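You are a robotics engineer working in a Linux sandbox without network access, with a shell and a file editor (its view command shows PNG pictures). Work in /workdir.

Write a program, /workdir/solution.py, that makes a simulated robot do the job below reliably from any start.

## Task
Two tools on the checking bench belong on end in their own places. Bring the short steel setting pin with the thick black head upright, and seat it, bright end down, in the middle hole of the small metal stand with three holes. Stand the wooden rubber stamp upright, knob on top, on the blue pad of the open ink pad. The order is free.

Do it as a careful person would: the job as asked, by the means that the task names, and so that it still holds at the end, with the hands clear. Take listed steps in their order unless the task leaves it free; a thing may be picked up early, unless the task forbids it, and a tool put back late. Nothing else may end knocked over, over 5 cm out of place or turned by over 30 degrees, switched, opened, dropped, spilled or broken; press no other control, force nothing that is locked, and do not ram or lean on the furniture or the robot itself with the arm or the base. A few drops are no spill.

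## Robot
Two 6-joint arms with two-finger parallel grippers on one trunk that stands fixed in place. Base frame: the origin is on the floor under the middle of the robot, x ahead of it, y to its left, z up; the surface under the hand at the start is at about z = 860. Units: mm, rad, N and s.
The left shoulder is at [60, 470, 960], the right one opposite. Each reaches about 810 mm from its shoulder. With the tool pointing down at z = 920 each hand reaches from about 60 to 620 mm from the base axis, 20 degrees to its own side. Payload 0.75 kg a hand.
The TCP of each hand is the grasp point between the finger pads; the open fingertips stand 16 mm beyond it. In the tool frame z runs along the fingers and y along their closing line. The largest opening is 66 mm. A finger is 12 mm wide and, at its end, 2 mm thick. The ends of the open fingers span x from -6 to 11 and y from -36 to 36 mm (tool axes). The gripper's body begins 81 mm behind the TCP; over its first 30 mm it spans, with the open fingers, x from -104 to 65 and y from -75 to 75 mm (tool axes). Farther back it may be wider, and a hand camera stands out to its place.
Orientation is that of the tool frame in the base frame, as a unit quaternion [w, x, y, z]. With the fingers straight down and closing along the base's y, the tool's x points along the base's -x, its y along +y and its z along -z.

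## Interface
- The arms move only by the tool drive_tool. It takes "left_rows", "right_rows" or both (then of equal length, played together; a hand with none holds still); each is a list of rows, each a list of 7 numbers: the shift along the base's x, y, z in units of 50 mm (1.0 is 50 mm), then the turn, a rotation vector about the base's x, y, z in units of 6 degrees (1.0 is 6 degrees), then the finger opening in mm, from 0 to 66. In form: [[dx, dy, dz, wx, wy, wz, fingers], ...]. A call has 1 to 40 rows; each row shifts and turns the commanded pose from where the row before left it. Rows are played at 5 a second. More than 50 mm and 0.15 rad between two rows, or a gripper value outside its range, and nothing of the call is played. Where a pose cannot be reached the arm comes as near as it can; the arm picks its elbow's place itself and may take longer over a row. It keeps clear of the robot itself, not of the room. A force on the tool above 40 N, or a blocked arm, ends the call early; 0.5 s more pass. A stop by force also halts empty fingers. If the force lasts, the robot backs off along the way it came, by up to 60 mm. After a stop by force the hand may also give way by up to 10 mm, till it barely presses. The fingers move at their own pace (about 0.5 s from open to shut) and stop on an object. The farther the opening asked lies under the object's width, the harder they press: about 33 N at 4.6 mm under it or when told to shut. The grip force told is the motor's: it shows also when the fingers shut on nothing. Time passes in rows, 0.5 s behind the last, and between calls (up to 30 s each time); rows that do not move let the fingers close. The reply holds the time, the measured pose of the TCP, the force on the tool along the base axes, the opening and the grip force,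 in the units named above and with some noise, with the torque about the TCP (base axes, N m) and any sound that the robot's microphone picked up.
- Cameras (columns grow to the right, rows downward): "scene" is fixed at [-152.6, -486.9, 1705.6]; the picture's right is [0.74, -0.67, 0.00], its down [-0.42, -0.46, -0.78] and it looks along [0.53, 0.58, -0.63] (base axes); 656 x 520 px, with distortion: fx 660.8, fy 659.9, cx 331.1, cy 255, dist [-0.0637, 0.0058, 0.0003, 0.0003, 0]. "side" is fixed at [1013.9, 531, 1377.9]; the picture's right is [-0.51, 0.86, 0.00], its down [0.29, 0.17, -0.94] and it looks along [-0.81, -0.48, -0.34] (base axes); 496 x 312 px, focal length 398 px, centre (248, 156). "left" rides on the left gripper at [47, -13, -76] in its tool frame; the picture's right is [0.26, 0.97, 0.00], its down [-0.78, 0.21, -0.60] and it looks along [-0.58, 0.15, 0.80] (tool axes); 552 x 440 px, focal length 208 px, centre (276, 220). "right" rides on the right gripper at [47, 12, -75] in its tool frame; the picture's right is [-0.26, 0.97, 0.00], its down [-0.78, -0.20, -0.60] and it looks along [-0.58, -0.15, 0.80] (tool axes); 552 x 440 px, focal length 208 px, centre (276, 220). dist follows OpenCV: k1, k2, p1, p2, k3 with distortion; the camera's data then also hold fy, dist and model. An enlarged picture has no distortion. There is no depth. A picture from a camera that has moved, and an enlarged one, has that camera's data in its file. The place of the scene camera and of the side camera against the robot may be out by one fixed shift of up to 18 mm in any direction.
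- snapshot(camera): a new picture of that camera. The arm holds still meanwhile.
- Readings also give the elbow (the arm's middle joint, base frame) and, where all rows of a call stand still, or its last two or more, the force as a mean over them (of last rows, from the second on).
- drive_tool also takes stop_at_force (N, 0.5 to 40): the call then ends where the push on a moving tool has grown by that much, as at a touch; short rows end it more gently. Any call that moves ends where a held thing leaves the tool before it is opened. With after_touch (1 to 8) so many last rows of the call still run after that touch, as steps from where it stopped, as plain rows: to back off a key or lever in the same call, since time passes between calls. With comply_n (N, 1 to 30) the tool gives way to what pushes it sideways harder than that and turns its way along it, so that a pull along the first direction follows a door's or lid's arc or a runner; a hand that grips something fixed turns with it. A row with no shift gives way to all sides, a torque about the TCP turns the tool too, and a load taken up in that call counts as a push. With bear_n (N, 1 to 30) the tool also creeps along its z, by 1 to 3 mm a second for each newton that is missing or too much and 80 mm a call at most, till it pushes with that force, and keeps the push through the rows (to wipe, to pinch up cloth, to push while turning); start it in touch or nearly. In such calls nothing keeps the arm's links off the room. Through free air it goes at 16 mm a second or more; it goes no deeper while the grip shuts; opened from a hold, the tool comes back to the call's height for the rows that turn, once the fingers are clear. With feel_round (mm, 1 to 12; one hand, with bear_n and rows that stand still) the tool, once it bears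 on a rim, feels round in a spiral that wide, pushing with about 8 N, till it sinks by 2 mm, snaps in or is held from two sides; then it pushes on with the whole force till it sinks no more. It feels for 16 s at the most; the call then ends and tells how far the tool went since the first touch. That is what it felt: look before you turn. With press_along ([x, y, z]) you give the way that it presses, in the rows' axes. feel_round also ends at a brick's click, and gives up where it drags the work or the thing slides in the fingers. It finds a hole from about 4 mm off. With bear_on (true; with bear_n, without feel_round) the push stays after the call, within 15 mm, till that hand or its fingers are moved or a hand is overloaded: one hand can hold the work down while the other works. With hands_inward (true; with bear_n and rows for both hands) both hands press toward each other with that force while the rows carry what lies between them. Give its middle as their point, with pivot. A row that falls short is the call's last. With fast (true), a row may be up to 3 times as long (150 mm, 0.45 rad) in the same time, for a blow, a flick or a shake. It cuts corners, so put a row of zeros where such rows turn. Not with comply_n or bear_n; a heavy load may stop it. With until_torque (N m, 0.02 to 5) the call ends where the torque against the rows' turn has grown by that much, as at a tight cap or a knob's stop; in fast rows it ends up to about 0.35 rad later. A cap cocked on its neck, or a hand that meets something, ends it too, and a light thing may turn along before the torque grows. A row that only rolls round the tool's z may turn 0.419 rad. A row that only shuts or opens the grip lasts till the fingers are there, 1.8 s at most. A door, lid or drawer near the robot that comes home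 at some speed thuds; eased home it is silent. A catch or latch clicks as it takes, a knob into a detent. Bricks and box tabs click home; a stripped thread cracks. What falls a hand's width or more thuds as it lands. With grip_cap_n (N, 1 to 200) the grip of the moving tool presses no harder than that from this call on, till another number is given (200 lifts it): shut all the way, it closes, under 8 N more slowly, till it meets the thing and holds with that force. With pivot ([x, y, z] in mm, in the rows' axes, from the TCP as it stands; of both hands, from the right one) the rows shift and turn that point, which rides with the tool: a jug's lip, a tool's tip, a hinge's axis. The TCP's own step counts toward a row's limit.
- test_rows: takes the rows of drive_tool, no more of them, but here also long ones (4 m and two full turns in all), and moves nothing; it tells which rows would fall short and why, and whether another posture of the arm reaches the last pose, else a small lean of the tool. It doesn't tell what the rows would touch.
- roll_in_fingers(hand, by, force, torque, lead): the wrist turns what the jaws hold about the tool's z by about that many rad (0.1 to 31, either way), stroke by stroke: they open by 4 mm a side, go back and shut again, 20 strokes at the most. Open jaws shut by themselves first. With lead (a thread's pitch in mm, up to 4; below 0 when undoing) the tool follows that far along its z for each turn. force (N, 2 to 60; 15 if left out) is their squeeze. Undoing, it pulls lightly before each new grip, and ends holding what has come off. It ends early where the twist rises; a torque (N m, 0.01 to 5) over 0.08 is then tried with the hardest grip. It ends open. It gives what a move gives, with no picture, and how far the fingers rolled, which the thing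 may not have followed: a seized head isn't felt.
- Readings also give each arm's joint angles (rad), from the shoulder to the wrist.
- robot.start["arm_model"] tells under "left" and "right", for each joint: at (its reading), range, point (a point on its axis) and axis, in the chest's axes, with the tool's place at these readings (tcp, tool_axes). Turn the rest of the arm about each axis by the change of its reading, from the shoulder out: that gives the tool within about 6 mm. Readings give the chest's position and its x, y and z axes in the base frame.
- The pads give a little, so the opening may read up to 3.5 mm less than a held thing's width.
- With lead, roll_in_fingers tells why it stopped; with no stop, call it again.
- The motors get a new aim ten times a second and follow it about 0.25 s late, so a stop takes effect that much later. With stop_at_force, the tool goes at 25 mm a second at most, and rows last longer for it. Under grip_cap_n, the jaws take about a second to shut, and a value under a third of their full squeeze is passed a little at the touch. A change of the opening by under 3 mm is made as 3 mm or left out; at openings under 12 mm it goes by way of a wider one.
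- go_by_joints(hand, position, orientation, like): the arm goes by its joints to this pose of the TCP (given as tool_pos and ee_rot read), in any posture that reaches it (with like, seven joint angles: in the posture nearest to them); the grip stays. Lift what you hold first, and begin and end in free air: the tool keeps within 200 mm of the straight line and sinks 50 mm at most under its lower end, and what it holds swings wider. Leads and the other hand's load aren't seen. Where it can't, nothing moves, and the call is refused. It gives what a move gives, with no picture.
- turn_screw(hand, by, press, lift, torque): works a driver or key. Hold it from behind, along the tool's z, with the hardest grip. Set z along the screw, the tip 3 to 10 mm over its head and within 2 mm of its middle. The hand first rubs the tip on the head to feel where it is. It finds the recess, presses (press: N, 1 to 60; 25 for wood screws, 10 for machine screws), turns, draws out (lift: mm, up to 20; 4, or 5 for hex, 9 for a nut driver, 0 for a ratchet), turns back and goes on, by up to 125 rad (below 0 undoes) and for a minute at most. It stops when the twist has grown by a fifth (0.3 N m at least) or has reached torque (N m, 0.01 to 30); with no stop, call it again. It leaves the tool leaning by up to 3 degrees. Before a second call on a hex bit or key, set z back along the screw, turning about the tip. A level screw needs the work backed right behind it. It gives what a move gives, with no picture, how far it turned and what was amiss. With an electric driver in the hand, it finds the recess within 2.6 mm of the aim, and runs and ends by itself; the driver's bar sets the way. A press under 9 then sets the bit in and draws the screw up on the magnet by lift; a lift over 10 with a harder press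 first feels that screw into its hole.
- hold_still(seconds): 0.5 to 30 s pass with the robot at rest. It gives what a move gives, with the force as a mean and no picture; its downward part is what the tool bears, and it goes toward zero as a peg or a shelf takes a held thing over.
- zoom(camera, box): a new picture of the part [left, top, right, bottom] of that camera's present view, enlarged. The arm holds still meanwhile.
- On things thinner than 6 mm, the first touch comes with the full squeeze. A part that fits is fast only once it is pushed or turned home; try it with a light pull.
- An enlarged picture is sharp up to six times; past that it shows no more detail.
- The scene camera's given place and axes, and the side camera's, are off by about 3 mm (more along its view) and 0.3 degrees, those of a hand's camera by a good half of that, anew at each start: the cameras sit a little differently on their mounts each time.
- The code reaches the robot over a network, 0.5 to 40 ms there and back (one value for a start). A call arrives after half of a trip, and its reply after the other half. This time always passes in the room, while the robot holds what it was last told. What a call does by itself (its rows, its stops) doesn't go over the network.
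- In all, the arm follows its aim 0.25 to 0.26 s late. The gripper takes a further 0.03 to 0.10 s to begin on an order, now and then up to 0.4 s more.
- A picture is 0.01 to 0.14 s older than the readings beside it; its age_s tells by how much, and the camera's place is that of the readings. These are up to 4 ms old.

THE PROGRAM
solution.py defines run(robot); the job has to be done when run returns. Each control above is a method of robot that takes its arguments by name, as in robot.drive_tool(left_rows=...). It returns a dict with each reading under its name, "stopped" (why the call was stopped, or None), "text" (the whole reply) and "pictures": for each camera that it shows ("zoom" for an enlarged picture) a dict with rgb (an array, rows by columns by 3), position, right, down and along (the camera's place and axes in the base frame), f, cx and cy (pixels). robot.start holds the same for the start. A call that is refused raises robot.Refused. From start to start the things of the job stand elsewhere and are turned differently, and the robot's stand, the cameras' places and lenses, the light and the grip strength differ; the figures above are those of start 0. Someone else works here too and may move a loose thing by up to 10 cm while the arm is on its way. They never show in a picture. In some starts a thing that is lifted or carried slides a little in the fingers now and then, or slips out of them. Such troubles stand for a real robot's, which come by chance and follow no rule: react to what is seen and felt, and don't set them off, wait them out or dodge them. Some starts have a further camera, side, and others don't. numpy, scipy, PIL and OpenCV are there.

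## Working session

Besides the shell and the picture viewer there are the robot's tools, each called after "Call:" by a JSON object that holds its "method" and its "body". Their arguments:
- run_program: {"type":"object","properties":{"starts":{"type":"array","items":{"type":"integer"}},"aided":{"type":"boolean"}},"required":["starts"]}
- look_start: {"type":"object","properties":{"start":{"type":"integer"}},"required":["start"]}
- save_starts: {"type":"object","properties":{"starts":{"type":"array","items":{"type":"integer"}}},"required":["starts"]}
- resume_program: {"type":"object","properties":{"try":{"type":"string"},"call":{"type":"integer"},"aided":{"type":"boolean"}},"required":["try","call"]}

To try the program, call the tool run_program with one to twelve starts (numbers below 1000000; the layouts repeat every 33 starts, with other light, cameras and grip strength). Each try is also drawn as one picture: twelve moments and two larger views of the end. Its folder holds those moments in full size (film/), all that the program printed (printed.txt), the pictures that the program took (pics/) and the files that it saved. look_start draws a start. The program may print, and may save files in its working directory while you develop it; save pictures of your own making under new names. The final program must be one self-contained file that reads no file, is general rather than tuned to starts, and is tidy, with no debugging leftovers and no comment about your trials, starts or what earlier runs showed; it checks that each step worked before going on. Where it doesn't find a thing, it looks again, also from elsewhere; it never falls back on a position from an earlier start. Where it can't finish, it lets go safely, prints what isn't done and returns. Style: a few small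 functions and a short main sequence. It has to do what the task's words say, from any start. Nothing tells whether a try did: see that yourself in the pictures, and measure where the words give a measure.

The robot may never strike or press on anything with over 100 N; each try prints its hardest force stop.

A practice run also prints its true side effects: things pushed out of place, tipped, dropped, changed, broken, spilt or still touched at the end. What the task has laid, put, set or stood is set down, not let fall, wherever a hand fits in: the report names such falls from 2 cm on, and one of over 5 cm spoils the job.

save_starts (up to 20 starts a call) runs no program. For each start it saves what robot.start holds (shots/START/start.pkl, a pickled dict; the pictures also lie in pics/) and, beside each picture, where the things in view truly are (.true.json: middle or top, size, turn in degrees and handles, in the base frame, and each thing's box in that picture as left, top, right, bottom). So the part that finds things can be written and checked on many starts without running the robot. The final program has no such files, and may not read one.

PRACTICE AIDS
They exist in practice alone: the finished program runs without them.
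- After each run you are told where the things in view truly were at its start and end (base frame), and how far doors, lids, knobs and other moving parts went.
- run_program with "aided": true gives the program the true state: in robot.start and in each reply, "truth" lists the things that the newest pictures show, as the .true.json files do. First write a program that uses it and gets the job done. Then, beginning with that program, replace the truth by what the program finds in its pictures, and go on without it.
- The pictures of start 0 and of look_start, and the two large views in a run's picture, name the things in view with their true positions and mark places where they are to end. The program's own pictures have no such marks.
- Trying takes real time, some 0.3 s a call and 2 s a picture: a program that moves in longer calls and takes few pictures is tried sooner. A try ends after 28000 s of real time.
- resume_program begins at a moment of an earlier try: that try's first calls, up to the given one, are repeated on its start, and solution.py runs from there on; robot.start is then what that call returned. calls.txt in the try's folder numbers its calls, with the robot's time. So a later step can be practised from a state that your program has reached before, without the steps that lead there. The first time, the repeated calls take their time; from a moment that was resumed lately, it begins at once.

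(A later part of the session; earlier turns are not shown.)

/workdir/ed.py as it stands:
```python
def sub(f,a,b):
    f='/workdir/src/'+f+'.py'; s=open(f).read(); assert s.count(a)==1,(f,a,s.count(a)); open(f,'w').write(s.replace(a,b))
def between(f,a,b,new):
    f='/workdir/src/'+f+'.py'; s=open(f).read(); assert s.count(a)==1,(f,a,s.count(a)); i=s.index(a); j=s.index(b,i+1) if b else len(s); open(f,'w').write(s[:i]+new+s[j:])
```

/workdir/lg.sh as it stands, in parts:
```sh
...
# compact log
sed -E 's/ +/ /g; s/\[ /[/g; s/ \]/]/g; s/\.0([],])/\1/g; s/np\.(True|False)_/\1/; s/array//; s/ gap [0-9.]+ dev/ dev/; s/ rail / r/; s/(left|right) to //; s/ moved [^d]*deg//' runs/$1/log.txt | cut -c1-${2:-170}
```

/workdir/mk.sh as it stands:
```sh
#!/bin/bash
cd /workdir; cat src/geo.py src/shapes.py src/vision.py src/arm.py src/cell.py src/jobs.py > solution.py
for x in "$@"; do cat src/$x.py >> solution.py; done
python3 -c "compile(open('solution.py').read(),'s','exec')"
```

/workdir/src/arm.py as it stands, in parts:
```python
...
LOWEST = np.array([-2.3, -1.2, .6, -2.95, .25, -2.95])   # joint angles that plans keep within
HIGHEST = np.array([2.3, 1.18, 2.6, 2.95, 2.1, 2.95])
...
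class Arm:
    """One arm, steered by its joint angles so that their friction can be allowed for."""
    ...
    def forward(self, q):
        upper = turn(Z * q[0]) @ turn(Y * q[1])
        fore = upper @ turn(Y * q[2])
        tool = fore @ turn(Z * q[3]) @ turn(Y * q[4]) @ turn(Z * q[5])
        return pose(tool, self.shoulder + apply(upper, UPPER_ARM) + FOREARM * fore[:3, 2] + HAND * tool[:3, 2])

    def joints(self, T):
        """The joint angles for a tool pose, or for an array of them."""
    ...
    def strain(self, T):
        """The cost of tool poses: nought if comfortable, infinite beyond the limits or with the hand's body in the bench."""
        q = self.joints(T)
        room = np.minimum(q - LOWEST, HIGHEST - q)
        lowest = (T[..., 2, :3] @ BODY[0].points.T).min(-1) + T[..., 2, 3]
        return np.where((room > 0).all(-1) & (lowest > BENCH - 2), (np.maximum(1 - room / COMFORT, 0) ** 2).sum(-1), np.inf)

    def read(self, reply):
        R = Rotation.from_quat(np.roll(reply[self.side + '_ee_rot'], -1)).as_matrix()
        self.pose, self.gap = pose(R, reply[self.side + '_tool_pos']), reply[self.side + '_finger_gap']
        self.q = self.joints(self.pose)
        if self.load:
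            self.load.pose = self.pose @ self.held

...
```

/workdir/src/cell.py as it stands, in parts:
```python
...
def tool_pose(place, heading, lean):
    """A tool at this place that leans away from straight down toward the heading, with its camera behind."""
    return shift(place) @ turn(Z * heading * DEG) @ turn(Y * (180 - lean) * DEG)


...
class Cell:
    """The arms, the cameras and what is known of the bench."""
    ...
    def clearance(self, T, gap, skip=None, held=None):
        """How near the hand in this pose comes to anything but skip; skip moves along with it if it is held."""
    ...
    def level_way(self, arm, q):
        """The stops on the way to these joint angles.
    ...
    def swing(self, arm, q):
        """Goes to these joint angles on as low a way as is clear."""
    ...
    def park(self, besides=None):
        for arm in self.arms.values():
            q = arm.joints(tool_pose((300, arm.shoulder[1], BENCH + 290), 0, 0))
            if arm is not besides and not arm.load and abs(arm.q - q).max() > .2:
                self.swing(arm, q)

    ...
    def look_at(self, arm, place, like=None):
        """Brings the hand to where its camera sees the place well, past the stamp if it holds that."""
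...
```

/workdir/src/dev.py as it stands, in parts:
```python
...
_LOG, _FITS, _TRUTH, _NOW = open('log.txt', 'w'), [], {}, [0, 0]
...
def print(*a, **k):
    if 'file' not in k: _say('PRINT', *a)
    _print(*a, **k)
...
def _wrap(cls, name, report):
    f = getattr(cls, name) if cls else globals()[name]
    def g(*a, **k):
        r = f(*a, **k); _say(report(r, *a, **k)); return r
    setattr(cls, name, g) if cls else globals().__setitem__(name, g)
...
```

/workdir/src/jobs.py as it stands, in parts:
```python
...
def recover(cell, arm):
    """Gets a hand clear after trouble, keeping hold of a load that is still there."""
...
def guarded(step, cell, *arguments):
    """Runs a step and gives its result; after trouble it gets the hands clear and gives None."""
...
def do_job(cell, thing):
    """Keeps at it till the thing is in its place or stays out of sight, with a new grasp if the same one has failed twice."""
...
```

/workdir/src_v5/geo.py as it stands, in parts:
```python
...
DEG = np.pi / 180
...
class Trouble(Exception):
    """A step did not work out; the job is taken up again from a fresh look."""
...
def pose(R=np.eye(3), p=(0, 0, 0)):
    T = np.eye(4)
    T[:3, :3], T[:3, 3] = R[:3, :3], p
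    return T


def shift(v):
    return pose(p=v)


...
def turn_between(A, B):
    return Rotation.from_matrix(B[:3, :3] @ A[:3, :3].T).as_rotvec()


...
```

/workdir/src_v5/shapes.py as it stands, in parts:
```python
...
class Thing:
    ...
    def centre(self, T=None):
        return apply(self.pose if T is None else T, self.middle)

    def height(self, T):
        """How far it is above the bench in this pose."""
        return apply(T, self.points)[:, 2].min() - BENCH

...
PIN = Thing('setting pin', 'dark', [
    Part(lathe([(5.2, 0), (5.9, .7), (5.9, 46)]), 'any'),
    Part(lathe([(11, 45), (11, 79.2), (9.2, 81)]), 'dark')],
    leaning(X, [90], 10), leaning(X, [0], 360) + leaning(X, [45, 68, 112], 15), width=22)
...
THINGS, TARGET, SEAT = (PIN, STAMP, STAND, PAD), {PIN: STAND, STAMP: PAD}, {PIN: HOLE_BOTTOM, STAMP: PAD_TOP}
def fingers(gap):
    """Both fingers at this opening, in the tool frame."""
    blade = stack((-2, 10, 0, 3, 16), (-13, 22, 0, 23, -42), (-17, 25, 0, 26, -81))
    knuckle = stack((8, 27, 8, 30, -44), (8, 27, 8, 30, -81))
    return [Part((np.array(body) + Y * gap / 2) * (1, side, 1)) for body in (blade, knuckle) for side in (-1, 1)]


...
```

Call:
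{"method": "run_program", "body": {"starts": [116,126,121], "aided": true}}

```text
start 116: the program ran to its end; ended at 189 s after 115 calls; force stops 0; side effects: none; picture: runs/035_start116/film.png
truly, at the start (base frame, mm): setting pin middle [484.0, -119.0, 871.0], turned -89.0 degrees; middle pin stand hole top [430.0, -270.0, 872.0], turned -90.0 degrees; rubber stamp middle [492.0, 20.0, 897.0], turned -90.0 degrees; ink pad top [345.0, 232.0, 874.0], turned -136.0 degrees; pin stand middle [430.0, -270.0, 879.0], turned -90.0 degrees; left battery catch middle [650.0, -608.0, 1077.0], turned to 0.0 degrees (shut 0.0, open 50.0); ink pad middle [370.0, 206.0, 868.0], turned -136.0 degrees; battery pack middle [650.0, -640.0, 1096.0], turned -90.0 degrees; right battery catch middle [650.0, -672.0, 1077.0], turned to 0.0 degrees (shut 0.0, open 50.0); left bench drawer middle [398.0, 347.0, 741.0], slid to 0.0 (shut 0.0, open 360.0); scanner tool head middle [649.0, -642.0, 965.0], turned -90.0 degrees
truly, at the end (base frame, mm): setting pin middle [357.0, -258.0, 871.0], turned -49.0 degrees; middle pin stand hole top [436.0, -279.0, 872.0], turned -92.0 degrees; rubber stamp middle [492.0, 20.0, 897.0], turned -90.0 degrees; ink pad top [345.0, 232.0, 874.0], turned -136.0 degrees; pin stand middle [436.0, -279.0, 879.0], turned -92.0 degrees; left battery catch middle [650.0, -608.0, 1077.0], turned to 0.0 degrees (shut 0.0, open 50.0); battery pack middle [650.0, -640.0, 1096.0], turned -90.0 degrees; ink pad middle [370.0, 206.0, 868.0], turned -136.0 degrees; right battery catch middle [650.0, -672.0, 1077.0], turned to 0.0 degrees (shut 0.0, open 50.0); scanner switch middle [614.0, -632.0, 905.0], slid to 0.0 (shut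 0.0, open 16.0); scanner tool head middle [649.0, -642.0, 965.0], turned -90.0 degrees; left bench drawer middle [398.0, 347.0, 741.0], slid to 0.0 (shut 0.0, open 360.0)
truly, parts that move: left battery catch turns from 0 (shut) to 50 (open) degrees: 0 at the start, 0 to 0 on the way, 0 at the end; right battery catch turns from 0 (shut) to 50 (open) degrees: 0 at the start, 0 to 0 on the way, 0 at the end; left bench drawer slides from 0 (shut) to 360 (open) mm: 0 at the start, 0 to 0 on the way, 0 at the end; middle bench drawer slides from 0 (shut) to 360 (open) mm: 0 at the start, 0 to 0 on the way, 0 at the end; scanner switch slides from 0 (shut) to 16 (open) mm: 0 at the start, 0 to 0 on the way, 0 at the end
DROP f=0.65 from [ 367. -202.  990.] axis [75. -1. 66.] slope 4 rail 509.0 -> [93. 44.] 113.0
dropped
the right arm stopped short: stopped in row 7 (right hand): the held thing left the tool; the commanded pose is now the measured one
DROP f=0.24 from [ 397. -225.  991.] axis [-93.  -1.  37.] slope -5 rail 508.0 -> [-104.  100.] -128.0
dropped
DROP f=0.92 from [ 424. -277.  971.] axis [  3.  -3. 100.] slope 1 rail 524.0 -> [-67.  19.] -49.0
dropped
result False

start 126: the program ran to its end; ended at 133 s after 80 calls; force stops 0; side effects: none; picture: runs/035_start126/film.png
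truly, at the start (base frame, mm): setting pin middle [534.0, -69.0, 871.0], turned -89.0 degrees; middle pin stand hole top [480.0, -220.0, 872.0], turned -90.0 degrees; rubber stamp middle [542.0, 70.0, 897.0], turned -90.0 degrees; ink pad top [425.0, 279.0, 874.0], turned -140.0 degrees; ink pad middle [448.0, 251.0, 868.0], turned -140.0 degrees; left battery catch middle [700.0, -558.0, 1077.0], turned to 0.0 degrees (shut 0.0, open 50.0); pin stand middle [480.0, -220.0, 879.0], turned -90.0 degrees; battery pack middle [700.0, -590.0, 1096.0], turned -90.0 degrees; right battery catch middle [700.0, -622.0, 1077.0], turned to 0.0 degrees (shut 0.0, open 50.0); left bench drawer middle [448.0, 397.0, 741.0], slid to 0.0 (shut 0.0, open 360.0)
truly, at the end (base frame, mm): setting pin middle [468.0, -33.0, 871.0], turned 166.0 degrees; middle pin stand hole top [480.0, -220.0, 872.0], turned -90.0 degrees; rubber stamp middle [542.0, 70.0, 897.0], turned -90.0 degrees; ink pad top [425.0, 279.0, 874.0], turned -140.0 degrees; ink pad middle [448.0, 251.0, 868.0], turned -140.0 degrees; left battery catch middle [700.0, -558.0, 1077.0], turned to 0.0 degrees (shut 0.0, open 50.0); battery pack middle [700.0, -590.0, 1096.0], turned -90.0 degrees; pin stand middle [480.0, -220.0, 879.0], turned -90.0 degrees; right battery catch middle [700.0, -622.0, 1077.0], turned to 0.0 degrees (shut 0.0, open 50.0); left bench drawer middle [448.0, 397.0, 741.0], slid to 0.0 (shut 0.0, open 360.0)
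truly, parts that move: left battery catch turns from 0 (shut) to 50 (open) degrees: 0 at the start, 0 to 0 on the way, 0 at the end; right battery catch turns from 0 (shut) to 50 (open) degrees: 0 at the start, 0 to 0 on the way, 0 at the end; left bench drawer slides from 0 (shut) to 360 (open) mm: 0 at the start, 0 to 0 on the way, 0 at the end; middle bench drawer slides from 0 (shut) to 360 (open) mm: 0 at the start, 0 to 0 on the way, 0 at the end; scanner switch slides from 0 (shut) to 16 (open) mm: 0 at the start, 0 to 0 on the way, 0 at the end
the right arm stopped short: stopped in row 7 (right hand): the held thing left the tool; the commanded pose is now the measured one
DROP f=0.65 from [ 423. -137.  993.] axis [77.  5. 64.] slope 3 rail 564.0 -> [34. 73.] 166.0
dropped
DROP f=0.24 from [ 434. -132.  974.] axis [-11. -90.  41.] slope 4 rail 559.0 -> [34. 99.] 166.0
dropped
result False

start 121: the program ran to its end; ended at 177 s after 118 calls; force stops 0; side effects: none; picture: runs/035_start121/film.png
truly, at the start (base frame, mm): setting pin middle [534.0, -19.0, 871.0], turned -89.0 degrees; middle pin stand hole top [480.0, -170.0, 872.0], turned -90.0 degrees; rubber stamp middle [542.0, 120.0, 897.0], turned -90.0 degrees; ink pad top [499.0, 388.0, 874.0], turned 118.0 degrees; ink pad middle [467.0, 371.0, 868.0], turned 118.0 degrees; left battery catch middle [700.0, -508.0, 1077.0], turned to 0.0 degrees (shut 0.0, open 50.0); battery pack middle [700.0, -540.0, 1096.0], turned -90.0 degrees; right battery catch middle [700.0, -572.0, 1077.0], turned to 0.0 degrees (shut 0.0, open 50.0); left bench drawer middle [448.0, 447.0, 741.0], slid to 0.0 (shut 0.0, open 360.0)
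truly, at the end (base frame, mm): setting pin middle [549.0, -224.0, 871.0], turned -180.0 degrees; middle pin stand hole top [482.0, -171.0, 872.0], turned -91.0 degrees; rubber stamp middle [542.0, 120.0, 897.0], turned -90.0 degrees; ink pad top [499.0, 388.0, 874.0], turned 118.0 degrees; ink pad middle [467.0, 371.0, 868.0], turned 118.0 degrees; left battery catch middle [700.0, -508.0, 1077.0], turned to 0.0 degrees (shut 0.0, open 50.0); battery pack middle [700.0, -540.0, 1096.0], turned -90.0 degrees; right battery catch middle [700.0, -572.0, 1077.0], turned to 0.0 degrees (shut 0.0, open 50.0); left bench drawer middle [448.0, 447.0, 741.0], slid to 0.0 (shut 0.0, open 360.0)
truly, parts that move: left battery catch turns from 0 (shut) to 50 (open) degrees: 0 at the start, 0 to 0 on the way, 0 at the end; right battery catch turns from 0 (shut) to 50 (open) degrees: 0 at the start, 0 to 0 on the way, 0 at the end; left bench drawer slides from 0 (shut) to 360 (open) mm: 0 at the start, 0 to 0 on the way, 0 at the end; middle bench drawer slides from 0 (shut) to 360 (open) mm: 0 at the start, 0 to 0 on the way, 0 at the end; scanner switch slides from 0 (shut) to 16 (open) mm: 0 at the start, 0 to 0 on the way, 0 at the end
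DROP f=0.65 from [ 411. -111.  967.] axis [78.  7. 62.] slope 2 rail 554.0 -> [-68.  50.] 65.0
dropped
the setting pin is no longer where it was
DROP f=0.24 from [ 385. -136.  954.] axis [ 85. -48.  23.] slope -1 rail 555.0 -> [60.  5.] -80.0
dropped
DROP f=0.92 from [ 474. -178.  994.] axis [ -1.  -7. 100.] slope 3 rail 555.0 -> [ 75. -46.] -180.0
dropped
result False
```

```bash
cd /workdir && cp src_a.bak/cell.py src/cell.py && python3 - <<'E'
from ed import *
between('cell','    def travel(self, arm, T):','    def look_at(','''    def level_way(self, arm, T):
        """The poses by which to turn the pin round, low over the open bench and with level fingers, if there is room.

        From sloping fingers it would roll a long way if it slipped.
        """
        start = arm.pose
        for back, share in product((130, 170), (0, .25)):
            place = min(start[0, 3], self.rail - back), start[1, 3] + share * (T - start)[1, 3], T[2, 3]
            upright = [tool_pose(place, np.arctan2(-R[0, 1], R[1, 1]) / DEG, 0) for R in (start, T)]
            way = np.array([shift(Z * (22 - PIN.height(U @ arm.held))) @ U for U in upright] + [pose(T, place)])
            unwound = abs(arm.joints(way[:2]) - (arm.q, arm.joints(T))).max() < 2
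            if unwound and np.isfinite(arm.strain(way)).all() and min(self.clearance(U, arm.gap, PIN, arm.held) for U in way) > 15:
                return way
        return []

    def travel(self, arm, T):
        self.park(besides=arm)
        slopes = [abs(arm.forward(q)[2, 1]) for q in np.linspace(arm.q, arm.joints(T), 3)]
        detour = self.level_way(arm, T) if arm.load is PIN and slopes[1] > max(slopes[::2]) + .2 else []
        for stop in [*detour, T]:
            self.swing(arm, arm.joints(stop))

''')
E
cat > src/drop.py <<'E'

_rng = np.random.default_rng(int(_time.time()))
_DROPS = list(_rng.permutation([.1, .3, .5, .7, .9]) + _rng.uniform(-.09, .09, 5))
_ARMED = []
_bring = bring_over
def bring_over(cell, arm, height):
    if arm.load is PIN and _DROPS: _ARMED[:] = [cell, _DROPS[-1] * _ROWS]
    try: return _bring(cell, arm, height)
    finally: _ARMED.clear()
_play2 = Arm.play
def _dropping(s, commands):
    if not (_ARMED and s.load):
        return _play2(s, commands)
    k = int(_ARMED[1]); _ARMED[1] -= len(commands); cell = _ARMED[0]
    if k >= len(commands):
        return _play2(s, commands)
    f = _DROPS.pop(); _ARMED.clear()
    if k > 10: _play2(s, commands[:k - 8])
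    part = commands[k - 8 if k > 10 else 0:k + 2]
    poses = [s.forward(q) for q in [s.command, *part]]
    rows = [[*map(float, (B[:3, 3] - A[:3, 3]) / 50), *map(float, turn_between(A, B) / (6 * DEG)), 0.] for A, B in zip(poses, poses[1:])]
    for r in rows[-3:]: r[6] = 28.
    s.read(s.robot.drive_tool(**{s.side + '_rows': rows})); s.command = part[-1]
    at, ax, slope = PIN.centre(), PIN.pose[:3, 2], np.arcsin(s.pose[2, 1]) / DEG
    s.robot.hold_still(seconds=2); _TRUTH.pop('setting pin', None)
    s.opening = 28.; recover(cell, s); cell.park()
    for c in ('scene', 'side'):
        if c in s.robot.start['pictures']: s.robot.snapshot(camera=c)
    t = _TRUTH.get('setting pin')
    print(f'DROP f={f:.2f} from {at.round()} tilt {np.arccos(ax[2])/DEG:.0f} slope {slope:.0f} rail {cell.rail} ->', t and (np.array(t['centre']) - at).round()[:2], t and t.get('yaw'))
    if not t: raise SystemError('lost')
    raise Trouble('dropped')
Arm.play = _dropping
_ROWS = 58
def _run(robot):
    cell = Cell(robot)
    guarded(Cell.search, cell, 'scene', THINGS)
    print('result', do_job(cell, PIN) or do_job(cell, PIN))
E
./mk.sh dev drop
```

```text
(no output)
```

Call:
{"method": "run_program", "body": {"starts": [116,126,121], "aided": true}}

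```text
start 116: the program ran to its end; ended at 219 s after 144 calls; force stops 0; side effects: none; picture: runs/036_start116/film.png
truly, at the start (base frame, mm): setting pin middle [484.0, -119.0, 871.0], turned -89.0 degrees; middle pin stand hole top [430.0, -270.0, 872.0], turned -90.0 degrees; rubber stamp middle [492.0, 20.0, 897.0], turned -90.0 degrees; ink pad top [345.0, 232.0, 874.0], turned -136.0 degrees; pin stand middle [430.0, -270.0, 879.0], turned -90.0 degrees; left battery catch middle [650.0, -608.0, 1077.0], turned to 0.0 degrees (shut 0.0, open 50.0); ink pad middle [370.0, 206.0, 868.0], turned -136.0 degrees; battery pack middle [650.0, -640.0, 1096.0], turned -90.0 degrees; right battery catch middle [650.0, -672.0, 1077.0], turned to 0.0 degrees (shut 0.0, open 50.0); left bench drawer middle [398.0, 347.0, 741.0], slid to 0.0 (shut 0.0, open 360.0); scanner tool head middle [649.0, -642.0, 965.0], turned -90.0 degrees
truly, at the end (base frame, mm): setting pin middle [430.0, -271.0, 912.0], turned 12.0 degrees; middle pin stand hole top [430.0, -270.0, 872.0], turned -90.0 degrees; rubber stamp middle [492.0, 20.0, 897.0], turned -90.0 degrees; ink pad top [345.0, 232.0, 874.0], turned -136.0 degrees; pin stand middle [430.0, -270.0, 879.0], turned -90.0 degrees; middle bench drawer middle [398.0, -170.0, 741.0], slid to 0.0 (shut 0.0, open 360.0); ink pad middle [370.0, 206.0, 868.0], turned -136.0 degrees; spare flat rail middle [562.0, 50.0, 895.0], turned -90.0 degrees; left bench drawer middle [398.0, 347.0, 741.0], slid to 0.0 (shut 0.0, open 360.0)
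truly, parts that move: left battery catch turns from 0 (shut) to 50 (open) degrees: 0 at the start, 0 to 0 on the way, 0 at the end; right battery catch turns from 0 (shut) to 50 (open) degrees: 0 at the start, 0 to 0 on the way, 0 at the end; left bench drawer slides from 0 (shut) to 360 (open) mm: 0 at the start, 0 to 0 on the way, 0 at the end; middle bench drawer slides from 0 (shut) to 360 (open) mm: 0 at the start, 0 to 0 on the way, 0 at the end; scanner switch slides from 0 (shut) to 16 (open) mm: 0 at the start, 0 to 0 on the way, 0 at the end
DROP f=0.08 from [ 418. -130.  904.] tilt 68 slope 3 rail 508.0 -> [26. -2.] -93.0
dropped
DROP f=0.57 from [ 370. -142.  907.] tilt 53 slope -0 rail 509.0 -> [-15. -33.] 154.0
dropped
DROP f=0.30 from [ 345. -157.  907.] tilt 58 slope -0 rail 509.0 -> [-78. -24.] 108.0
dropped
result True

start 126: the program ran to its end; ended at 1223 s after 828 calls; force stops 0; side effects: none; picture: runs/036_start126/film.png
truly, at the start (base frame, mm): setting pin middle [534.0, -69.0, 871.0], turned -89.0 degrees; middle pin stand hole top [480.0, -220.0, 872.0], turned -90.0 degrees; rubber stamp middle [542.0, 70.0, 897.0], turned -90.0 degrees; ink pad top [425.0, 279.0, 874.0], turned -140.0 degrees; ink pad middle [448.0, 251.0, 868.0], turned -140.0 degrees; left battery catch middle [700.0, -558.0, 1077.0], turned to 0.0 degrees (shut 0.0, open 50.0); pin stand middle [480.0, -220.0, 879.0], turned -90.0 degrees; battery pack middle [700.0, -590.0, 1096.0], turned -90.0 degrees; right battery catch middle [700.0, -622.0, 1077.0], turned to 0.0 degrees (shut 0.0, open 50.0); left bench drawer middle [448.0, 397.0, 741.0], slid to 0.0 (shut 0.0, open 360.0)
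truly, at the end (base frame, mm): setting pin middle [128.0, -108.0, 57.0], turned -32.0 degrees; middle pin stand hole top [483.0, -220.0, 872.0], turned -90.0 degrees; rubber stamp middle [542.0, 70.0, 897.0], turned -90.0 degrees; ink pad top [425.0, 279.0, 874.0], turned -140.0 degrees; ink pad middle [448.0, 251.0, 868.0], turned -140.0 degrees; spare flat rail middle [612.0, 100.0, 895.0], turned -90.0 degrees; spare box rail middle [735.0, 100.0, 924.0], turned -90.0 degrees; left battery catch middle [700.0, -558.0, 1077.0], turned to 0.0 degrees (shut 0.0, open 50.0); battery pack middle [700.0, -590.0, 1096.0], turned -90.0 degrees; pin stand middle [483.0, -220.0, 879.0], turned -90.0 degrees; middle bench drawer middle [448.0, -120.0, 741.0], slid to 0.0 (shut 0.0, open 360.0)
truly, parts that move: left battery catch turns from 0 (shut) to 50 (open) degrees: 0 at the start, 0 to 0 on the way, 0 at the end; right battery catch turns from 0 (shut) to 50 (open) degrees: 0 at the start, 0 to 0 on the way, 0 at the end; left bench drawer slides from 0 (shut) to 360 (open) mm: 0 at the start, 0 to 0 on the way, 0 at the end; middle bench drawer slides from 0 (shut) to 360 (open) mm: 0 at the start, 0 to 0 on the way, 0 at the end; scanner switch slides from 0 (shut) to 16 (open) mm: 0 at the start, 0 to 0 on the way, 0 at the end
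the right arm stopped short: stopped in row 6 (right hand): the held thing left the tool; the commanded pose is now the measured one
the setting pin is no longer where it was
DROP f=0.62 from [422. -58. 900.] tilt 50 slope -5 rail 564.0 -> [-22.   2.] 91.0
dropped
the setting pin is no longer where it was
DROP f=0.21 from [ 386. -135.  943.] tilt 75 slope 26 rail 564.0 -> [-28. -74.] -8.0
dropped
DROP f=0.05 from [ 356. -204.  906.] tilt 66 slope 0 rail 564.0 -> [ 2. -4.] -8.0
dropped
DROP f=0.84 from [ 459. -210.  958.] tilt 1 slope 1 rail 564.0 -> [-47.  27.] -111.0
dropped
DROP f=0.47 from [ 391. -206.  912.] tilt 56 slope 0 rail 564.0 -> [ -7. 104.] -172.0
dropped
the right arm stopped short: stopped in row 18 (right hand): the held thing left the tool; the commanded pose is now the measured one
the setting pin is not where it seemed to be
the setting pin is not where it seemed to be
result False

start 121: the program ran to its end; ended at 223 s after 141 calls; force stops 0; side effects: none; picture: runs/036_start121/film.png
truly, at the start (base frame, mm): setting pin middle [534.0, -19.0, 871.0], turned -89.0 degrees; middle pin stand hole top [480.0, -170.0, 872.0], turned -90.0 degrees; rubber stamp middle [542.0, 120.0, 897.0], turned -90.0 degrees; ink pad top [499.0, 388.0, 874.0], turned 118.0 degrees; ink pad middle [467.0, 371.0, 868.0], turned 118.0 degrees; left battery catch middle [700.0, -508.0, 1077.0], turned to 0.0 degrees (shut 0.0, open 50.0); battery pack middle [700.0, -540.0, 1096.0], turned -90.0 degrees; right battery catch middle [700.0, -572.0, 1077.0], turned to 0.0 degrees (shut 0.0, open 50.0); left bench drawer middle [448.0, 447.0, 741.0], slid to 0.0 (shut 0.0, open 360.0)
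truly, at the end (base frame, mm): setting pin middle [482.0, -169.0, 912.0], turned -123.0 degrees; middle pin stand hole top [481.0, -170.0, 872.0], turned -90.0 degrees; rubber stamp middle [542.0, 120.0, 897.0], turned -90.0 degrees; ink pad top [499.0, 388.0, 874.0], turned 118.0 degrees; pin stand middle [481.0, -170.0, 879.0], turned -90.0 degrees; middle bench drawer middle [448.0, -70.0, 741.0], slid to 0.0 (shut 0.0, open 360.0); ink pad middle [467.0, 371.0, 868.0], turned 118.0 degrees; spare flat rail middle [612.0, 150.0, 895.0], turned -90.0 degrees; left bench drawer middle [448.0, 447.0, 741.0], slid to 0.0 (shut 0.0, open 360.0)
truly, parts that move: left battery catch turns from 0 (shut) to 50 (open) degrees: 0 at the start, 0 to 0 on the way, 0 at the end; right battery catch turns from 0 (shut) to 50 (open) degrees: 0 at the start, 0 to 0 on the way, 0 at the end; left bench drawer slides from 0 (shut) to 360 (open) mm: 0 at the start, 0 to 0 on the way, 0 at the end; middle bench drawer slides from 0 (shut) to 360 (open) mm: 0 at the start, 0 to 0 on the way, 0 at the end; scanner switch slides from 0 (shut) to 16 (open) mm: 0 at the start, 0 to 0 on the way, 0 at the end
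DROP f=0.28 from [441. -72. 924.] tilt 57 slope -1 rail 553.0 -> [60.  6.] -94.0
dropped
the setting pin is no longer where it was
DROP f=0.98 from [431. -85. 942.] tilt 22 slope -3 rail 553.0 -> [-45.  15.] -90.0
dropped
result True
```

```bash
cd /workdir; grep -E "STOPPED|right_tool_pos|right_ee_rot|PLAN|HELD|swing right|DROP|examine g pin q=0.[6-9]" runs/036_start126/log.txt | cut -c1-175 | sed -E 's/ +/ /g; s/ moved [^d]*deg//; s/ q \[.*//; s/stopped in/ /; s/: the held.*//' | awk '/DROP f=0.47/{p=1} p' | head -22;  echo; grep -E "STOPPED|PLAN|HELD|swing right|DROP" runs/036_start121/log.txt | cut -c1-175 | sed -E 's/ +/ /g; s/ moved [^d]*deg//; s/ q \[.*//; s/stopped in/ /; s/: the held.*//' | awk '/DROP f=0.98/{p=1} p' | head -12
```

```text
[229 392.0] PRINT DROP f=0.47 from [ 391. -206. 912.] tilt 56 slope 0 rail 564.0 -> [ -7. 104.] -172.0
[230 396.1] swing right to [ 377.1 -206.6 1010.6] z [ 17. 0. -98.]
[233 396.1] fit#74 examine g pin q=0.71 c=[389.3 -96.1 872.2] tilt 93 true [384.0, -102.0, 871.0] tilt 90 yaw -172.0
[234 396.1] fit#75 examine g pin q=0.71 c=[389.6 -95.7 871.6] tilt 93 true [384.0, -102.0, 871.0] tilt 90 yaw -172.0
[235 400.5] swing right to [ 375.1 -95.7 1011.2] z [ 17. 0. -98.]
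[237 400.5] fit#76 examine g pin q=0.70 c=[381.5 -98.3 870. ] tilt 94 true [384.0, -102.0, 871.0] tilt 90 yaw -172.0
[237 400.5] PLAN right 62 direct True
[238 404.7] swing right to [ 466.3 -217.2 1019.5] z [ 17. -0. -98.]
[242 411.3] swing right to [ 372.8 -151.4 918.8] z [ 17. 55. -82.]
[257 424.2] HELD True [-6. -0.6 9.7] axis [-87. 1. -49.] gap 20.9
[258 430.0] STOPPED   row 18 (right hand)
right_tool_pos: [434.2, -217.9, 984.2]
right_ee_rot: [0.345, 0.29, 0.882, 0.139]
[260 434.5] swing right to [ 426. -210.5 1010.6] z [ 17. 0. -98.]
[267 440.8] swing right to [ 466.4 -177.1 1036.4] z [ 17. -0. -98.]
[275 451.0] swing right to [ 300. -470. 1150.] z [ 0. 0. -100.]
[288 464.2] swing right to [ 385.5 -130. 1079.6] z [ 17. -0. -98.]
[295 473.5] swing right to [ 300. -470. 1150.] z [ 0. 0. -100.]
[304 489.8] swing right to [ 385.5 -330. 1079.6] z [ 17. 0. -98.]
[309 495.1] swing right to [ 300. -470. 1150.] z [ 0. 0. -100.]
[318 511.2] swing right to [ 340.8 -15.9 1066.2] z [ 48. 13. -87.]
[325 522.0] swing right to [ 300. -470. 1150.] z [ 0. 0. -100.]

[ 88 151.4] PRINT DROP f=0.98 from [431. -85. 942.] tilt 22 slope -3 rail 553.0 -> [-45. 15.] -90.0
[ 89 156.9] swing right to [ 416.7 -84.8 1010.6] z [ 17. -0. -98.]
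[ 95 161.7] swing right to [ 364.6 -79.4 1008.7] z [ 17. 0. -98.]
[ 97 161.7] PLAN right 62 direct True
[ 98 166.6] swing right to [ 456. -178.9 1014.5] z [ 17. -0. -98.]
[102 171.4] swing right to [427.1 -99.3 916.9] z [-47. 25. -85.]
[115 182.4] HELD True [ 0.2 -2.3 13.6] axis [-93. -0. -36.] gap 20.9
[116 189.9] swing right to [ 463.2 -173.4 977.6] z [ 87. -26. -41.]
[117 189.9] HELD True [ 1.6 -2.5 14.3] axis [-93. 0. -36.] gap 20.9
[119 193.6] HELD True [ 1.4 -2.4 13.1] axis [-93. -0. -36.] gap 20.9
[121 196.2] HELD True [ 1.4 -2.4 13.1] axis [-93. -0. -36.] gap 20.9
[123 198.2] HELD True [ 1.5 -2.4 13.1] axis [-93. -0. -36.] gap 20.9
```

```bash
cd /workdir && for r in 036_start126 036_start121 035_start121; do echo == $r; grep -B3 -A7 "PRINT the setting pin is no longer" runs/$r/log.txt | grep -E "fit#|PRINT" | cut -c1-175 | sed -E 's/ +/ /g' | head -9; done
python3 - <<'E'
from ed import *
between('cell','    def level_way(self, arm, T):','    def look_at(','''    def level_way(self, arm, T):
        """Joint angles by which to turn the pin round on its way to a pose: low over the open bench, with level fingers.

        From sloping fingers it would roll a long way if it slipped.
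        """
        places = [(self.rail - back, arm.pose[1, 3] + y, T[2, 3]) for back in (130, 170) for y in range(-120, 121, 40)]
        for place in sorted(places, key=lambda place: norm(place - arm.pose[:3, 3])):
            upright = [tool_pose(place, np.arctan2(-R[0, 1], R[1, 1]) / DEG, 0) for R in (arm.pose, T)]
            way = arm.joints(np.array([shift(Z * (22 - PIN.height(U @ arm.held))) @ U for U in upright] + [pose(T, place)]))
            way[:, 5] = np.unwrap([(arm.q[5], *[arm.joints(T)[5]] * 2), way[:, 5]], axis=0)[1].clip(-2.9, 2.9)
            poses = np.array([arm.forward(q) for q in way])
            if np.isfinite(arm.strain(poses)).all() and min(self.clearance(U, arm.gap, PIN, arm.held) for U in poses) > 15:
                return way
        return []

    def travel(self, arm, T):
        self.park(besides=arm)
        slopes = [abs(arm.forward(q)[2, 1]) for q in np.linspace(arm.q, arm.joints(T), 9)]
        sloping = arm.load is PIN and max(slopes) > max(slopes[0], slopes[-1]) + .2
        for q in [*(self.level_way(arm, T) if sloping else []), arm.joints(T)]:
            self.swing(arm, q)

''')
E
cat >> src/dev.py <<'E'
_wrap(Cell, 'level_way', lambda r, *a, **k: f'LEVEL {len(r)}')
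E
./mk.sh dev drop
```

```text
== 036_start126
[ 35 59.7] fit#12 track g pin q=0.04 c=[497.5 -78.4 857.4] tilt 92 moved [ 2. -16. -12.2] 1deg true [445.0, 24.0, 871.0] tilt 90 yaw -31.0
[ 35 59.7] PRINT the setting pin is no longer where it was
[ 40 70.8] fit#13 examine g pin q=0.11 c=[520.5 -82.3 889. ] tilt 91 moved [ 25.8 -19.8 18. ] 151deg true [445.0, 24.0, 871.0] tilt 90 yaw -31.0
[ 41 70.8] fit#14 examine g pin q=0.76 c=[449. 30.8 872.1] tilt 93 moved [15. 28.8 1.1] 28deg true [445.0, 24.0, 871.0] tilt 90 yaw -31.0
[ 42 70.8] fit#15 examine g pin q=0.76 c=[449.1 30.9 872. ] tilt 93 moved [-0.3 -0.5 1. ] 28deg true [445.0, 24.0, 871.0] tilt 90 yaw -31.0
[ 78 153.1] fit#25 track g pin q=0.29 c=[400.9 -52.2 862.3] tilt 114 moved [ -0.1 -0.8 -22.7] 2deg true [400.0, -56.0, 871.0] tilt 90 yaw 91.0
[ 78 153.1] PRINT the setting pin is no longer where it was
[ 83 165.1] fit#26 examine g pin q=0.72 c=[399.8 -51.9 866.6] tilt 88 moved [-5.8 0.3 -4.4] 88deg true [400.0, -56.0, 871.0] tilt 90 yaw 91.0
== 036_start121
[ 48 78.8] fit#18 track g pin q=0.09 c=[478.3 -62.7 869.2] tilt 88 moved [-17.5 17.7 7.1] 1deg true [523.0, -10.0, 871.0] tilt 90 yaw 113.0
[ 48 78.8] PRINT the setting pin is no longer where it was
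[ 53 90.0] fit#19 examine g pin q=0.46 c=[481.2 -39.5 862.8] tilt 93 moved [-9.4 40.3 -8.2] 111deg true [523.0, -10.0, 871.0] tilt 90 yaw 113.0
[ 54 90.0] fit#20 examine g pin q=0.52 c=[509. -28.8 862.3] tilt 88 moved [31.9 11.8 -8.7] 69deg true [523.0, -10.0, 871.0] tilt 90 yaw 113.0
[ 55 90.0] fit#21 examine g pin q=0.50 c=[509.4 -28.6 862.3] tilt 90 moved [25.4 9.4 -8.7] 69deg true [523.0, -10.0, 871.0] tilt 90 yaw 113.0
[ 56 90.0] fit#22 examine g pin q=0.26 c=[497.3 100.6 875.8] tilt 89 moved [-14.7 26.6 4.8] 2deg true [523.0, -10.0, 871.0] tilt 90 yaw 113.0
== 035_start121
[ 45 73.0] fit#18 track g pin q=0.24 c=[341.8 -92.4 862.2] tilt 90 moved [ 2.2 -15.5 2.1] 3deg true [376.0, -104.0, 871.0] tilt 90 yaw -115.0
[ 45 73.0] PRINT the setting pin is no longer where it was
[ 50 80.6] fit#19 examine g pin q=0.33 c=[ 350.9 -108.3 890.2] tilt 86 moved [ 15.1 -32. 19.2] 63deg true [376.0, -104.0, 871.0] tilt 90 yaw -115.0
[ 51 80.6] fit#20 examine g pin q=0.29 c=[275.5 -24.8 876.9] tilt 68 moved [ -4.5 -18.8 5.9] 174deg true [376.0, -104.0, 871.0] tilt 90 yaw -115.0
[ 52 80.6] fit#21 examine g pin q=0.34 c=[418.3 -6.4 886. ] tilt 93 moved [18.3 9.6 15. ] 109deg true [376.0, -104.0, 871.0] tilt 90 yaw -115.0
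[ 53 80.6] fit#22 examine g pin q=0.61 c=[ 369.6 -120.6 863. ] tilt 91 moved [-4.4 7.4 -8. ] 63deg true [376.0, -104.0, 871.0] tilt 90 yaw -115.0
```

```bash
cd /workdir && python3 - <<'E'
from ed import *
sub('cell',"""            way[:, 5] = np.unwrap([(arm.q[5], *[arm.joints(T)[5]] * 2), way[:, 5]], axis=0)[1].clip(-2.9, 2.9)
""","""            rolls = np.unwrap([arm.joints(np.array([arm.pose, T, T]))[:, 5], way[:, 5]], axis=0)[1]
            way[:, 5] = rolls.clip(LOWEST[5] + .05, HIGHEST[5] - .05)
""")
sub('drop',"_ROWS = 58","_ROWS = 58\n_DROPS = _DROPS[:4]\n_look = Cell.find\ndef _find(c, *things):\n    if _NOW[1] > 420: raise SystemError('too long')\n    return _look(c, *things)\nCell.find = _find")
E
./mk.sh dev drop
```

```text
(no output)
```

Call:
{"method": "run_program", "body": {"starts": [117,119,125,128], "aided": true}}

```text
start 117: the program ran to its end; ended at 446 s after 249 calls; force stops 1, the hardest at 40 N; side effects: none; picture: runs/037_start117/film.png
truly, at the start (base frame, mm): setting pin middle [484.0, -19.0, 871.0], turned -89.0 degrees; middle pin stand hole top [430.0, -170.0, 872.0], turned -90.0 degrees; rubber stamp middle [492.0, 120.0, 897.0], turned -90.0 degrees; ink pad top [343.0, 241.0, 874.0], turned 29.0 degrees; left battery catch middle [650.0, -508.0, 1077.0], turned to 0.0 degrees (shut 0.0, open 50.0); battery pack middle [650.0, -540.0, 1096.0], turned -90.0 degrees; ink pad middle [325.0, 273.0, 868.0], turned 29.0 degrees; right battery catch middle [650.0, -572.0, 1077.0], turned to 0.0 degrees (shut 0.0, open 50.0); scanner switch middle [614.0, -532.0, 905.0], slid to 0.0 (shut 0.0, open 16.0); scanner tool head middle [649.0, -542.0, 965.0], turned -90.0 degrees; left bench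 drawer middle [398.0, 447.0, 741.0], slid to 0.0 (shut 0.0, open 360.0); pin stand middle [430.0, -170.0, 879.0], turned -90.0 degrees; right bench drawer middle [398.0, -588.0, 741.0], slid to 0.0 (shut 0.0, open 360.0)
truly, at the end (base frame, mm): setting pin middle [431.0, -168.0, 912.0], turned -8.0 degrees; middle pin stand hole top [430.0, -169.0, 872.0], turned -90.0 degrees; rubber stamp middle [492.0, 120.0, 897.0], turned -90.0 degrees; ink pad top [343.0, 241.0, 874.0], turned 29.0 degrees; pin stand middle [430.0, -169.0, 879.0], turned -90.0 degrees; middle bench drawer middle [398.0, -70.0, 741.0], slid to 0.0 (shut 0.0, open 360.0); ink pad middle [325.0, 273.0, 868.0], turned 29.0 degrees; spare flat rail middle [562.0, 150.0, 895.0], turned -90.0 degrees
truly, parts that move: left battery catch turns from 0 (shut) to 50 (open) degrees: 0 at the start, 0 to 0 on the way, 0 at the end; right battery catch turns from 0 (shut) to 50 (open) degrees: 0 at the start, 0 to 0 on the way, 0 at the end; scanner switch slides from 0 (shut) to 16 (open) mm: 0 at the start, 0 to 0 on the way, 0 at the end; left bench drawer slides from 0 (shut) to 360 (open) mm: 0 at the start, 0 to 0 on the way, 0 at the end; right bench drawer slides from 0 (shut) to 360 (open) mm: 0 at the start, 0 to 0 on the way, 0 at the end; middle bench drawer slides from 0 (shut) to 360 (open) mm: 0 at the start, 0 to 0 on the way, 0 at the end
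DROP f=0.52 from [374. -32. 896.] tilt 55 slope -0 rail 512.0 -> [  1. -30.] 174.0
dropped
the left arm stopped short: stopped in row 5 (left hand): the force on the tool passed its limit at 40 N (the readings are from after the stop); the commanded pose is now the measured one
the left arm stopped short: it did not follow
DROP f=0.65 from [336. -28. 909.] tilt 54 slope -1 rail 511.0 -> [  4. -41.] 178.0
dropped
the left arm stopped short: it did not follow
the left arm stopped short: it did not follow
result True

start 119: the program ran to its end; ended at 586 s after 359 calls; force stops 5, the hardest at 57 N; side effects: none; picture: runs/037_start119/film.png
truly, at the start (base frame, mm): setting pin middle [484.0, -69.0, 871.0], turned -89.0 degrees; middle pin stand hole top [430.0, -220.0, 872.0], turned -90.0 degrees; rubber stamp middle [492.0, 70.0, 897.0], turned -90.0 degrees; ink pad top [357.0, 184.0, 874.0], turned -2.0 degrees; left battery catch middle [650.0, -558.0, 1077.0], turned to 0.0 degrees (shut 0.0, open 50.0); battery pack middle [650.0, -590.0, 1096.0], turned -90.0 degrees; right battery catch middle [650.0, -622.0, 1077.0], turned to 0.0 degrees (shut 0.0, open 50.0); pin stand middle [430.0, -220.0, 879.0], turned -90.0 degrees; ink pad middle [358.0, 220.0, 868.0], turned -2.0 degrees; scanner switch middle [614.0, -582.0, 905.0], slid to 0.0 (shut 0.0, open 16.0); scanner tool head middle [649.0, -592.0, 965.0], turned -90.0 degrees; left bench drawer middle [398.0, 397.0, 741.0], slid to 0.0 (shut 0.0, open 360.0)
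truly, at the end (base frame, mm): setting pin middle [432.0, -222.0, 912.0], turned 171.0 degrees; middle pin stand hole top [430.0, -221.0, 872.0], turned -90.0 degrees; rubber stamp middle [492.0, 70.0, 897.0], turned -90.0 degrees; ink pad top [357.0, 184.0, 874.0], turned -2.0 degrees; pin stand middle [430.0, -221.0, 879.0], turned -90.0 degrees; middle bench drawer middle [398.0, -120.0, 741.0], slid to 0.0 (shut 0.0, open 360.0); spare flat rail middle [562.0, 100.0, 895.0], turned -90.0 degrees; ink pad middle [358.0, 220.0, 868.0], turned -2.0 degrees; left bench drawer middle [398.0, 397.0, 741.0], slid to 0.0 (shut 0.0, open 360.0)
truly, parts that move: left battery catch turns from 0 (shut) to 50 (open) degrees: 0 at the start, 0 to 0 on the way, 0 at the end; right battery catch turns from 0 (shut) to 50 (open) degrees: 0 at the start, 0 to 0 on the way, 0 at the end; scanner switch slides from 0 (shut) to 16 (open) mm: 0 at the start, 0 to 0 on the way, 0 at the end; left bench drawer slides from 0 (shut) to 360 (open) mm: 0 at the start, 0 to 0 on the way, 0 at the end; middle bench drawer slides from 0 (shut) to 360 (open) mm: 0 at the start, 0 to 0 on the way, 0 at the end
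DROP f=0.65 from [386. -63. 906.] tilt 56 slope -0 rail 526.0 -> [-57. -26.] 113.0
dropped
the right arm stopped short: stopped in row 3 (right hand): the force on the tool passed its limit at 40 N (the readings are from after the stop); the commanded pose is now the measured one
the right arm stopped short: stopped in row 3 (right hand): the force on the tool passed its limit at 57 N (the readings are from after the stop); the commanded pose is now the measured one
the setting pin is no longer where it was
the right arm stopped short: stopped in row 3 (right hand): the force on the tool passed its limit at 40 N (the readings are from after the stop); the commanded pose is now the measured one
the right arm stopped short: stopped in row 3 (right hand): the force on the tool passed its limit at 40 N (the readings are from after the stop); the commanded pose is now the measured one
the right arm stopped short: stopped in row 3 (right hand): the force on the tool passed its limit at 40 N (the readings are from after the stop); the commanded pose is now the measured one
the right arm stopped short: stopped in row 8 (right hand): the held thing left the tool; the commanded pose is now the measured one
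DROP f=0.31 from [406. -63. 907.] tilt 60 slope 1 rail 526.0 -> [15. 13.] 111.0
dropped
DROP f=0.43 from [403. -61. 909.] tilt 56 slope 2 rail 526.0 -> [11. -5.] 60.0
dropped
DROP f=0.11 from [415. -56. 927.] tilt 67 slope -0 rail 526.0 -> [ 36. -35.] -125.0
dropped
result True

start 125: the program ran to its end; ended at 373 s after 232 calls; force stops 0; side effects: none; picture: runs/037_start125/film.png
truly, at the start (base frame, mm): setting pin middle [534.0, -119.0, 871.0], turned -89.0 degrees; middle pin stand hole top [480.0, -270.0, 872.0], turned -90.0 degrees; rubber stamp middle [542.0, 20.0, 897.0], turned -90.0 degrees; ink pad top [458.0, 252.0, 874.0], turned -20.0 degrees; pin stand middle [480.0, -270.0, 879.0], turned -90.0 degrees; ink pad middle [471.0, 286.0, 868.0], turned -20.0 degrees; left battery catch middle [700.0, -608.0, 1077.0], turned to 0.0 degrees (shut 0.0, open 50.0); battery pack middle [700.0, -640.0, 1096.0], turned -90.0 degrees
truly, at the end (base frame, mm): setting pin middle [483.0, -270.0, 912.0], turned 63.0 degrees; middle pin stand hole top [482.0, -270.0, 872.0], turned -90.0 degrees; rubber stamp middle [542.0, 20.0, 897.0], turned -90.0 degrees; ink pad top [458.0, 252.0, 874.0], turned -20.0 degrees; pin stand middle [482.0, -270.0, 879.0], turned -90.0 degrees; middle bench drawer middle [448.0, -170.0, 741.0], slid to 0.0 (shut 0.0, open 360.0); spare flat rail middle [612.0, 50.0, 895.0], turned -90.0 degrees; ink pad middle [471.0, 286.0, 868.0], turned -20.0 degrees
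truly, parts that move: left battery catch turns from 0 (shut) to 50 (open) degrees: 0 at the start, 0 to 0 on the way, 0 at the end; middle bench drawer slides from 0 (shut) to 360 (open) mm: 0 at the start, 0 to 0 on the way, 0 at the end; scanner switch slides from 0 (shut) to 16 (open) mm: 0 at the start, 0 to 0 on the way, 0 at the end
DROP f=0.52 from [ 421. -135.  907.] tilt 55 slope -1 rail 563.0 -> [-21. -38.] 146.0
dropped
DROP f=0.65 from [ 384. -118.  906.] tilt 59 slope -0 rail 563.0 -> [-26. -30.] 134.0
dropped
DROP f=0.15 from [ 410. -114.  907.] tilt 55 slope 2 rail 563.0 -> [29. -1.] -82.0
dropped
DROP f=0.90 from [ 431. -139.  938.] tilt 25 slope -5 rail 563.0 -> [-42.  17.] 72.0
dropped
result True

start 128: the program ran to its end; ended at 267 s after 175 calls; force stops 0; side effects: none; picture: runs/037_start128/film.png
truly, at the start (base frame, mm): setting pin middle [534.0, -69.0, 871.0], turned -89.0 degrees; middle pin stand hole top [480.0, -220.0, 872.0], turned -90.0 degrees; rubber stamp middle [542.0, 70.0, 897.0], turned -90.0 degrees; ink pad top [366.0, 170.0, 874.0], turned 178.0 degrees; left battery catch middle [700.0, -558.0, 1077.0], turned to 0.0 degrees (shut 0.0, open 50.0); pin stand middle [480.0, -220.0, 879.0], turned -90.0 degrees; battery pack middle [700.0, -590.0, 1096.0], turned -90.0 degrees; right battery catch middle [700.0, -622.0, 1077.0], turned to 0.0 degrees (shut 0.0, open 50.0); ink pad middle [365.0, 134.0, 868.0], turned 178.0 degrees; left bench drawer middle [448.0, 397.0, 741.0], slid to 0.0 (shut 0.0, open 360.0)
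truly, at the end (base frame, mm): setting pin middle [483.0, -218.0, 912.0], turned -43.0 degrees; middle pin stand hole top [482.0, -219.0, 872.0], turned -90.0 degrees; rubber stamp middle [542.0, 70.0, 897.0], turned -90.0 degrees; ink pad top [366.0, 170.0, 874.0], turned 178.0 degrees; pin stand middle [482.0, -219.0, 879.0], turned -90.0 degrees; ink pad middle [365.0, 134.0, 868.0], turned 178.0 degrees; spare flat rail middle [612.0, 100.0, 895.0], turned -90.0 degrees; left bench drawer middle [448.0, 397.0, 741.0], slid to 0.0 (shut 0.0, open 360.0)
truly, parts that move: left battery catch turns from 0 (shut) to 50 (open) degrees: 0 at the start, 0 to 0 on the way, 0 at the end; right battery catch turns from 0 (shut) to 50 (open) degrees: 0 at the start, 0 to 0 on the way, 0 at the end; left bench drawer slides from 0 (shut) to 360 (open) mm: 0 at the start, 0 to 0 on the way, 0 at the end; middle bench drawer slides from 0 (shut) to 360 (open) mm: 0 at the start, 0 to 0 on the way, 0 at the end; scanner switch slides from 0 (shut) to 16 (open) mm: 0 at the start, 0 to 0 on the way, 0 at the end
DROP f=0.58 from [404. -80. 896.] tilt 60 slope -1 rail 551.0 -> [ 7. -6.] 130.0
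dropped
the right arm stopped short: stopped in row 7 (right hand): the held thing left the tool; the commanded pose is now the measured one
DROP f=0.17 from [ 363. -105.  903.] tilt 55 slope -5 rail 551.0 -> [ 5. -2.] -1.0
dropped
the right arm stopped short: stopped in row 9 (right hand): the held thing left the tool; the commanded pose is now the measured one
result True
```

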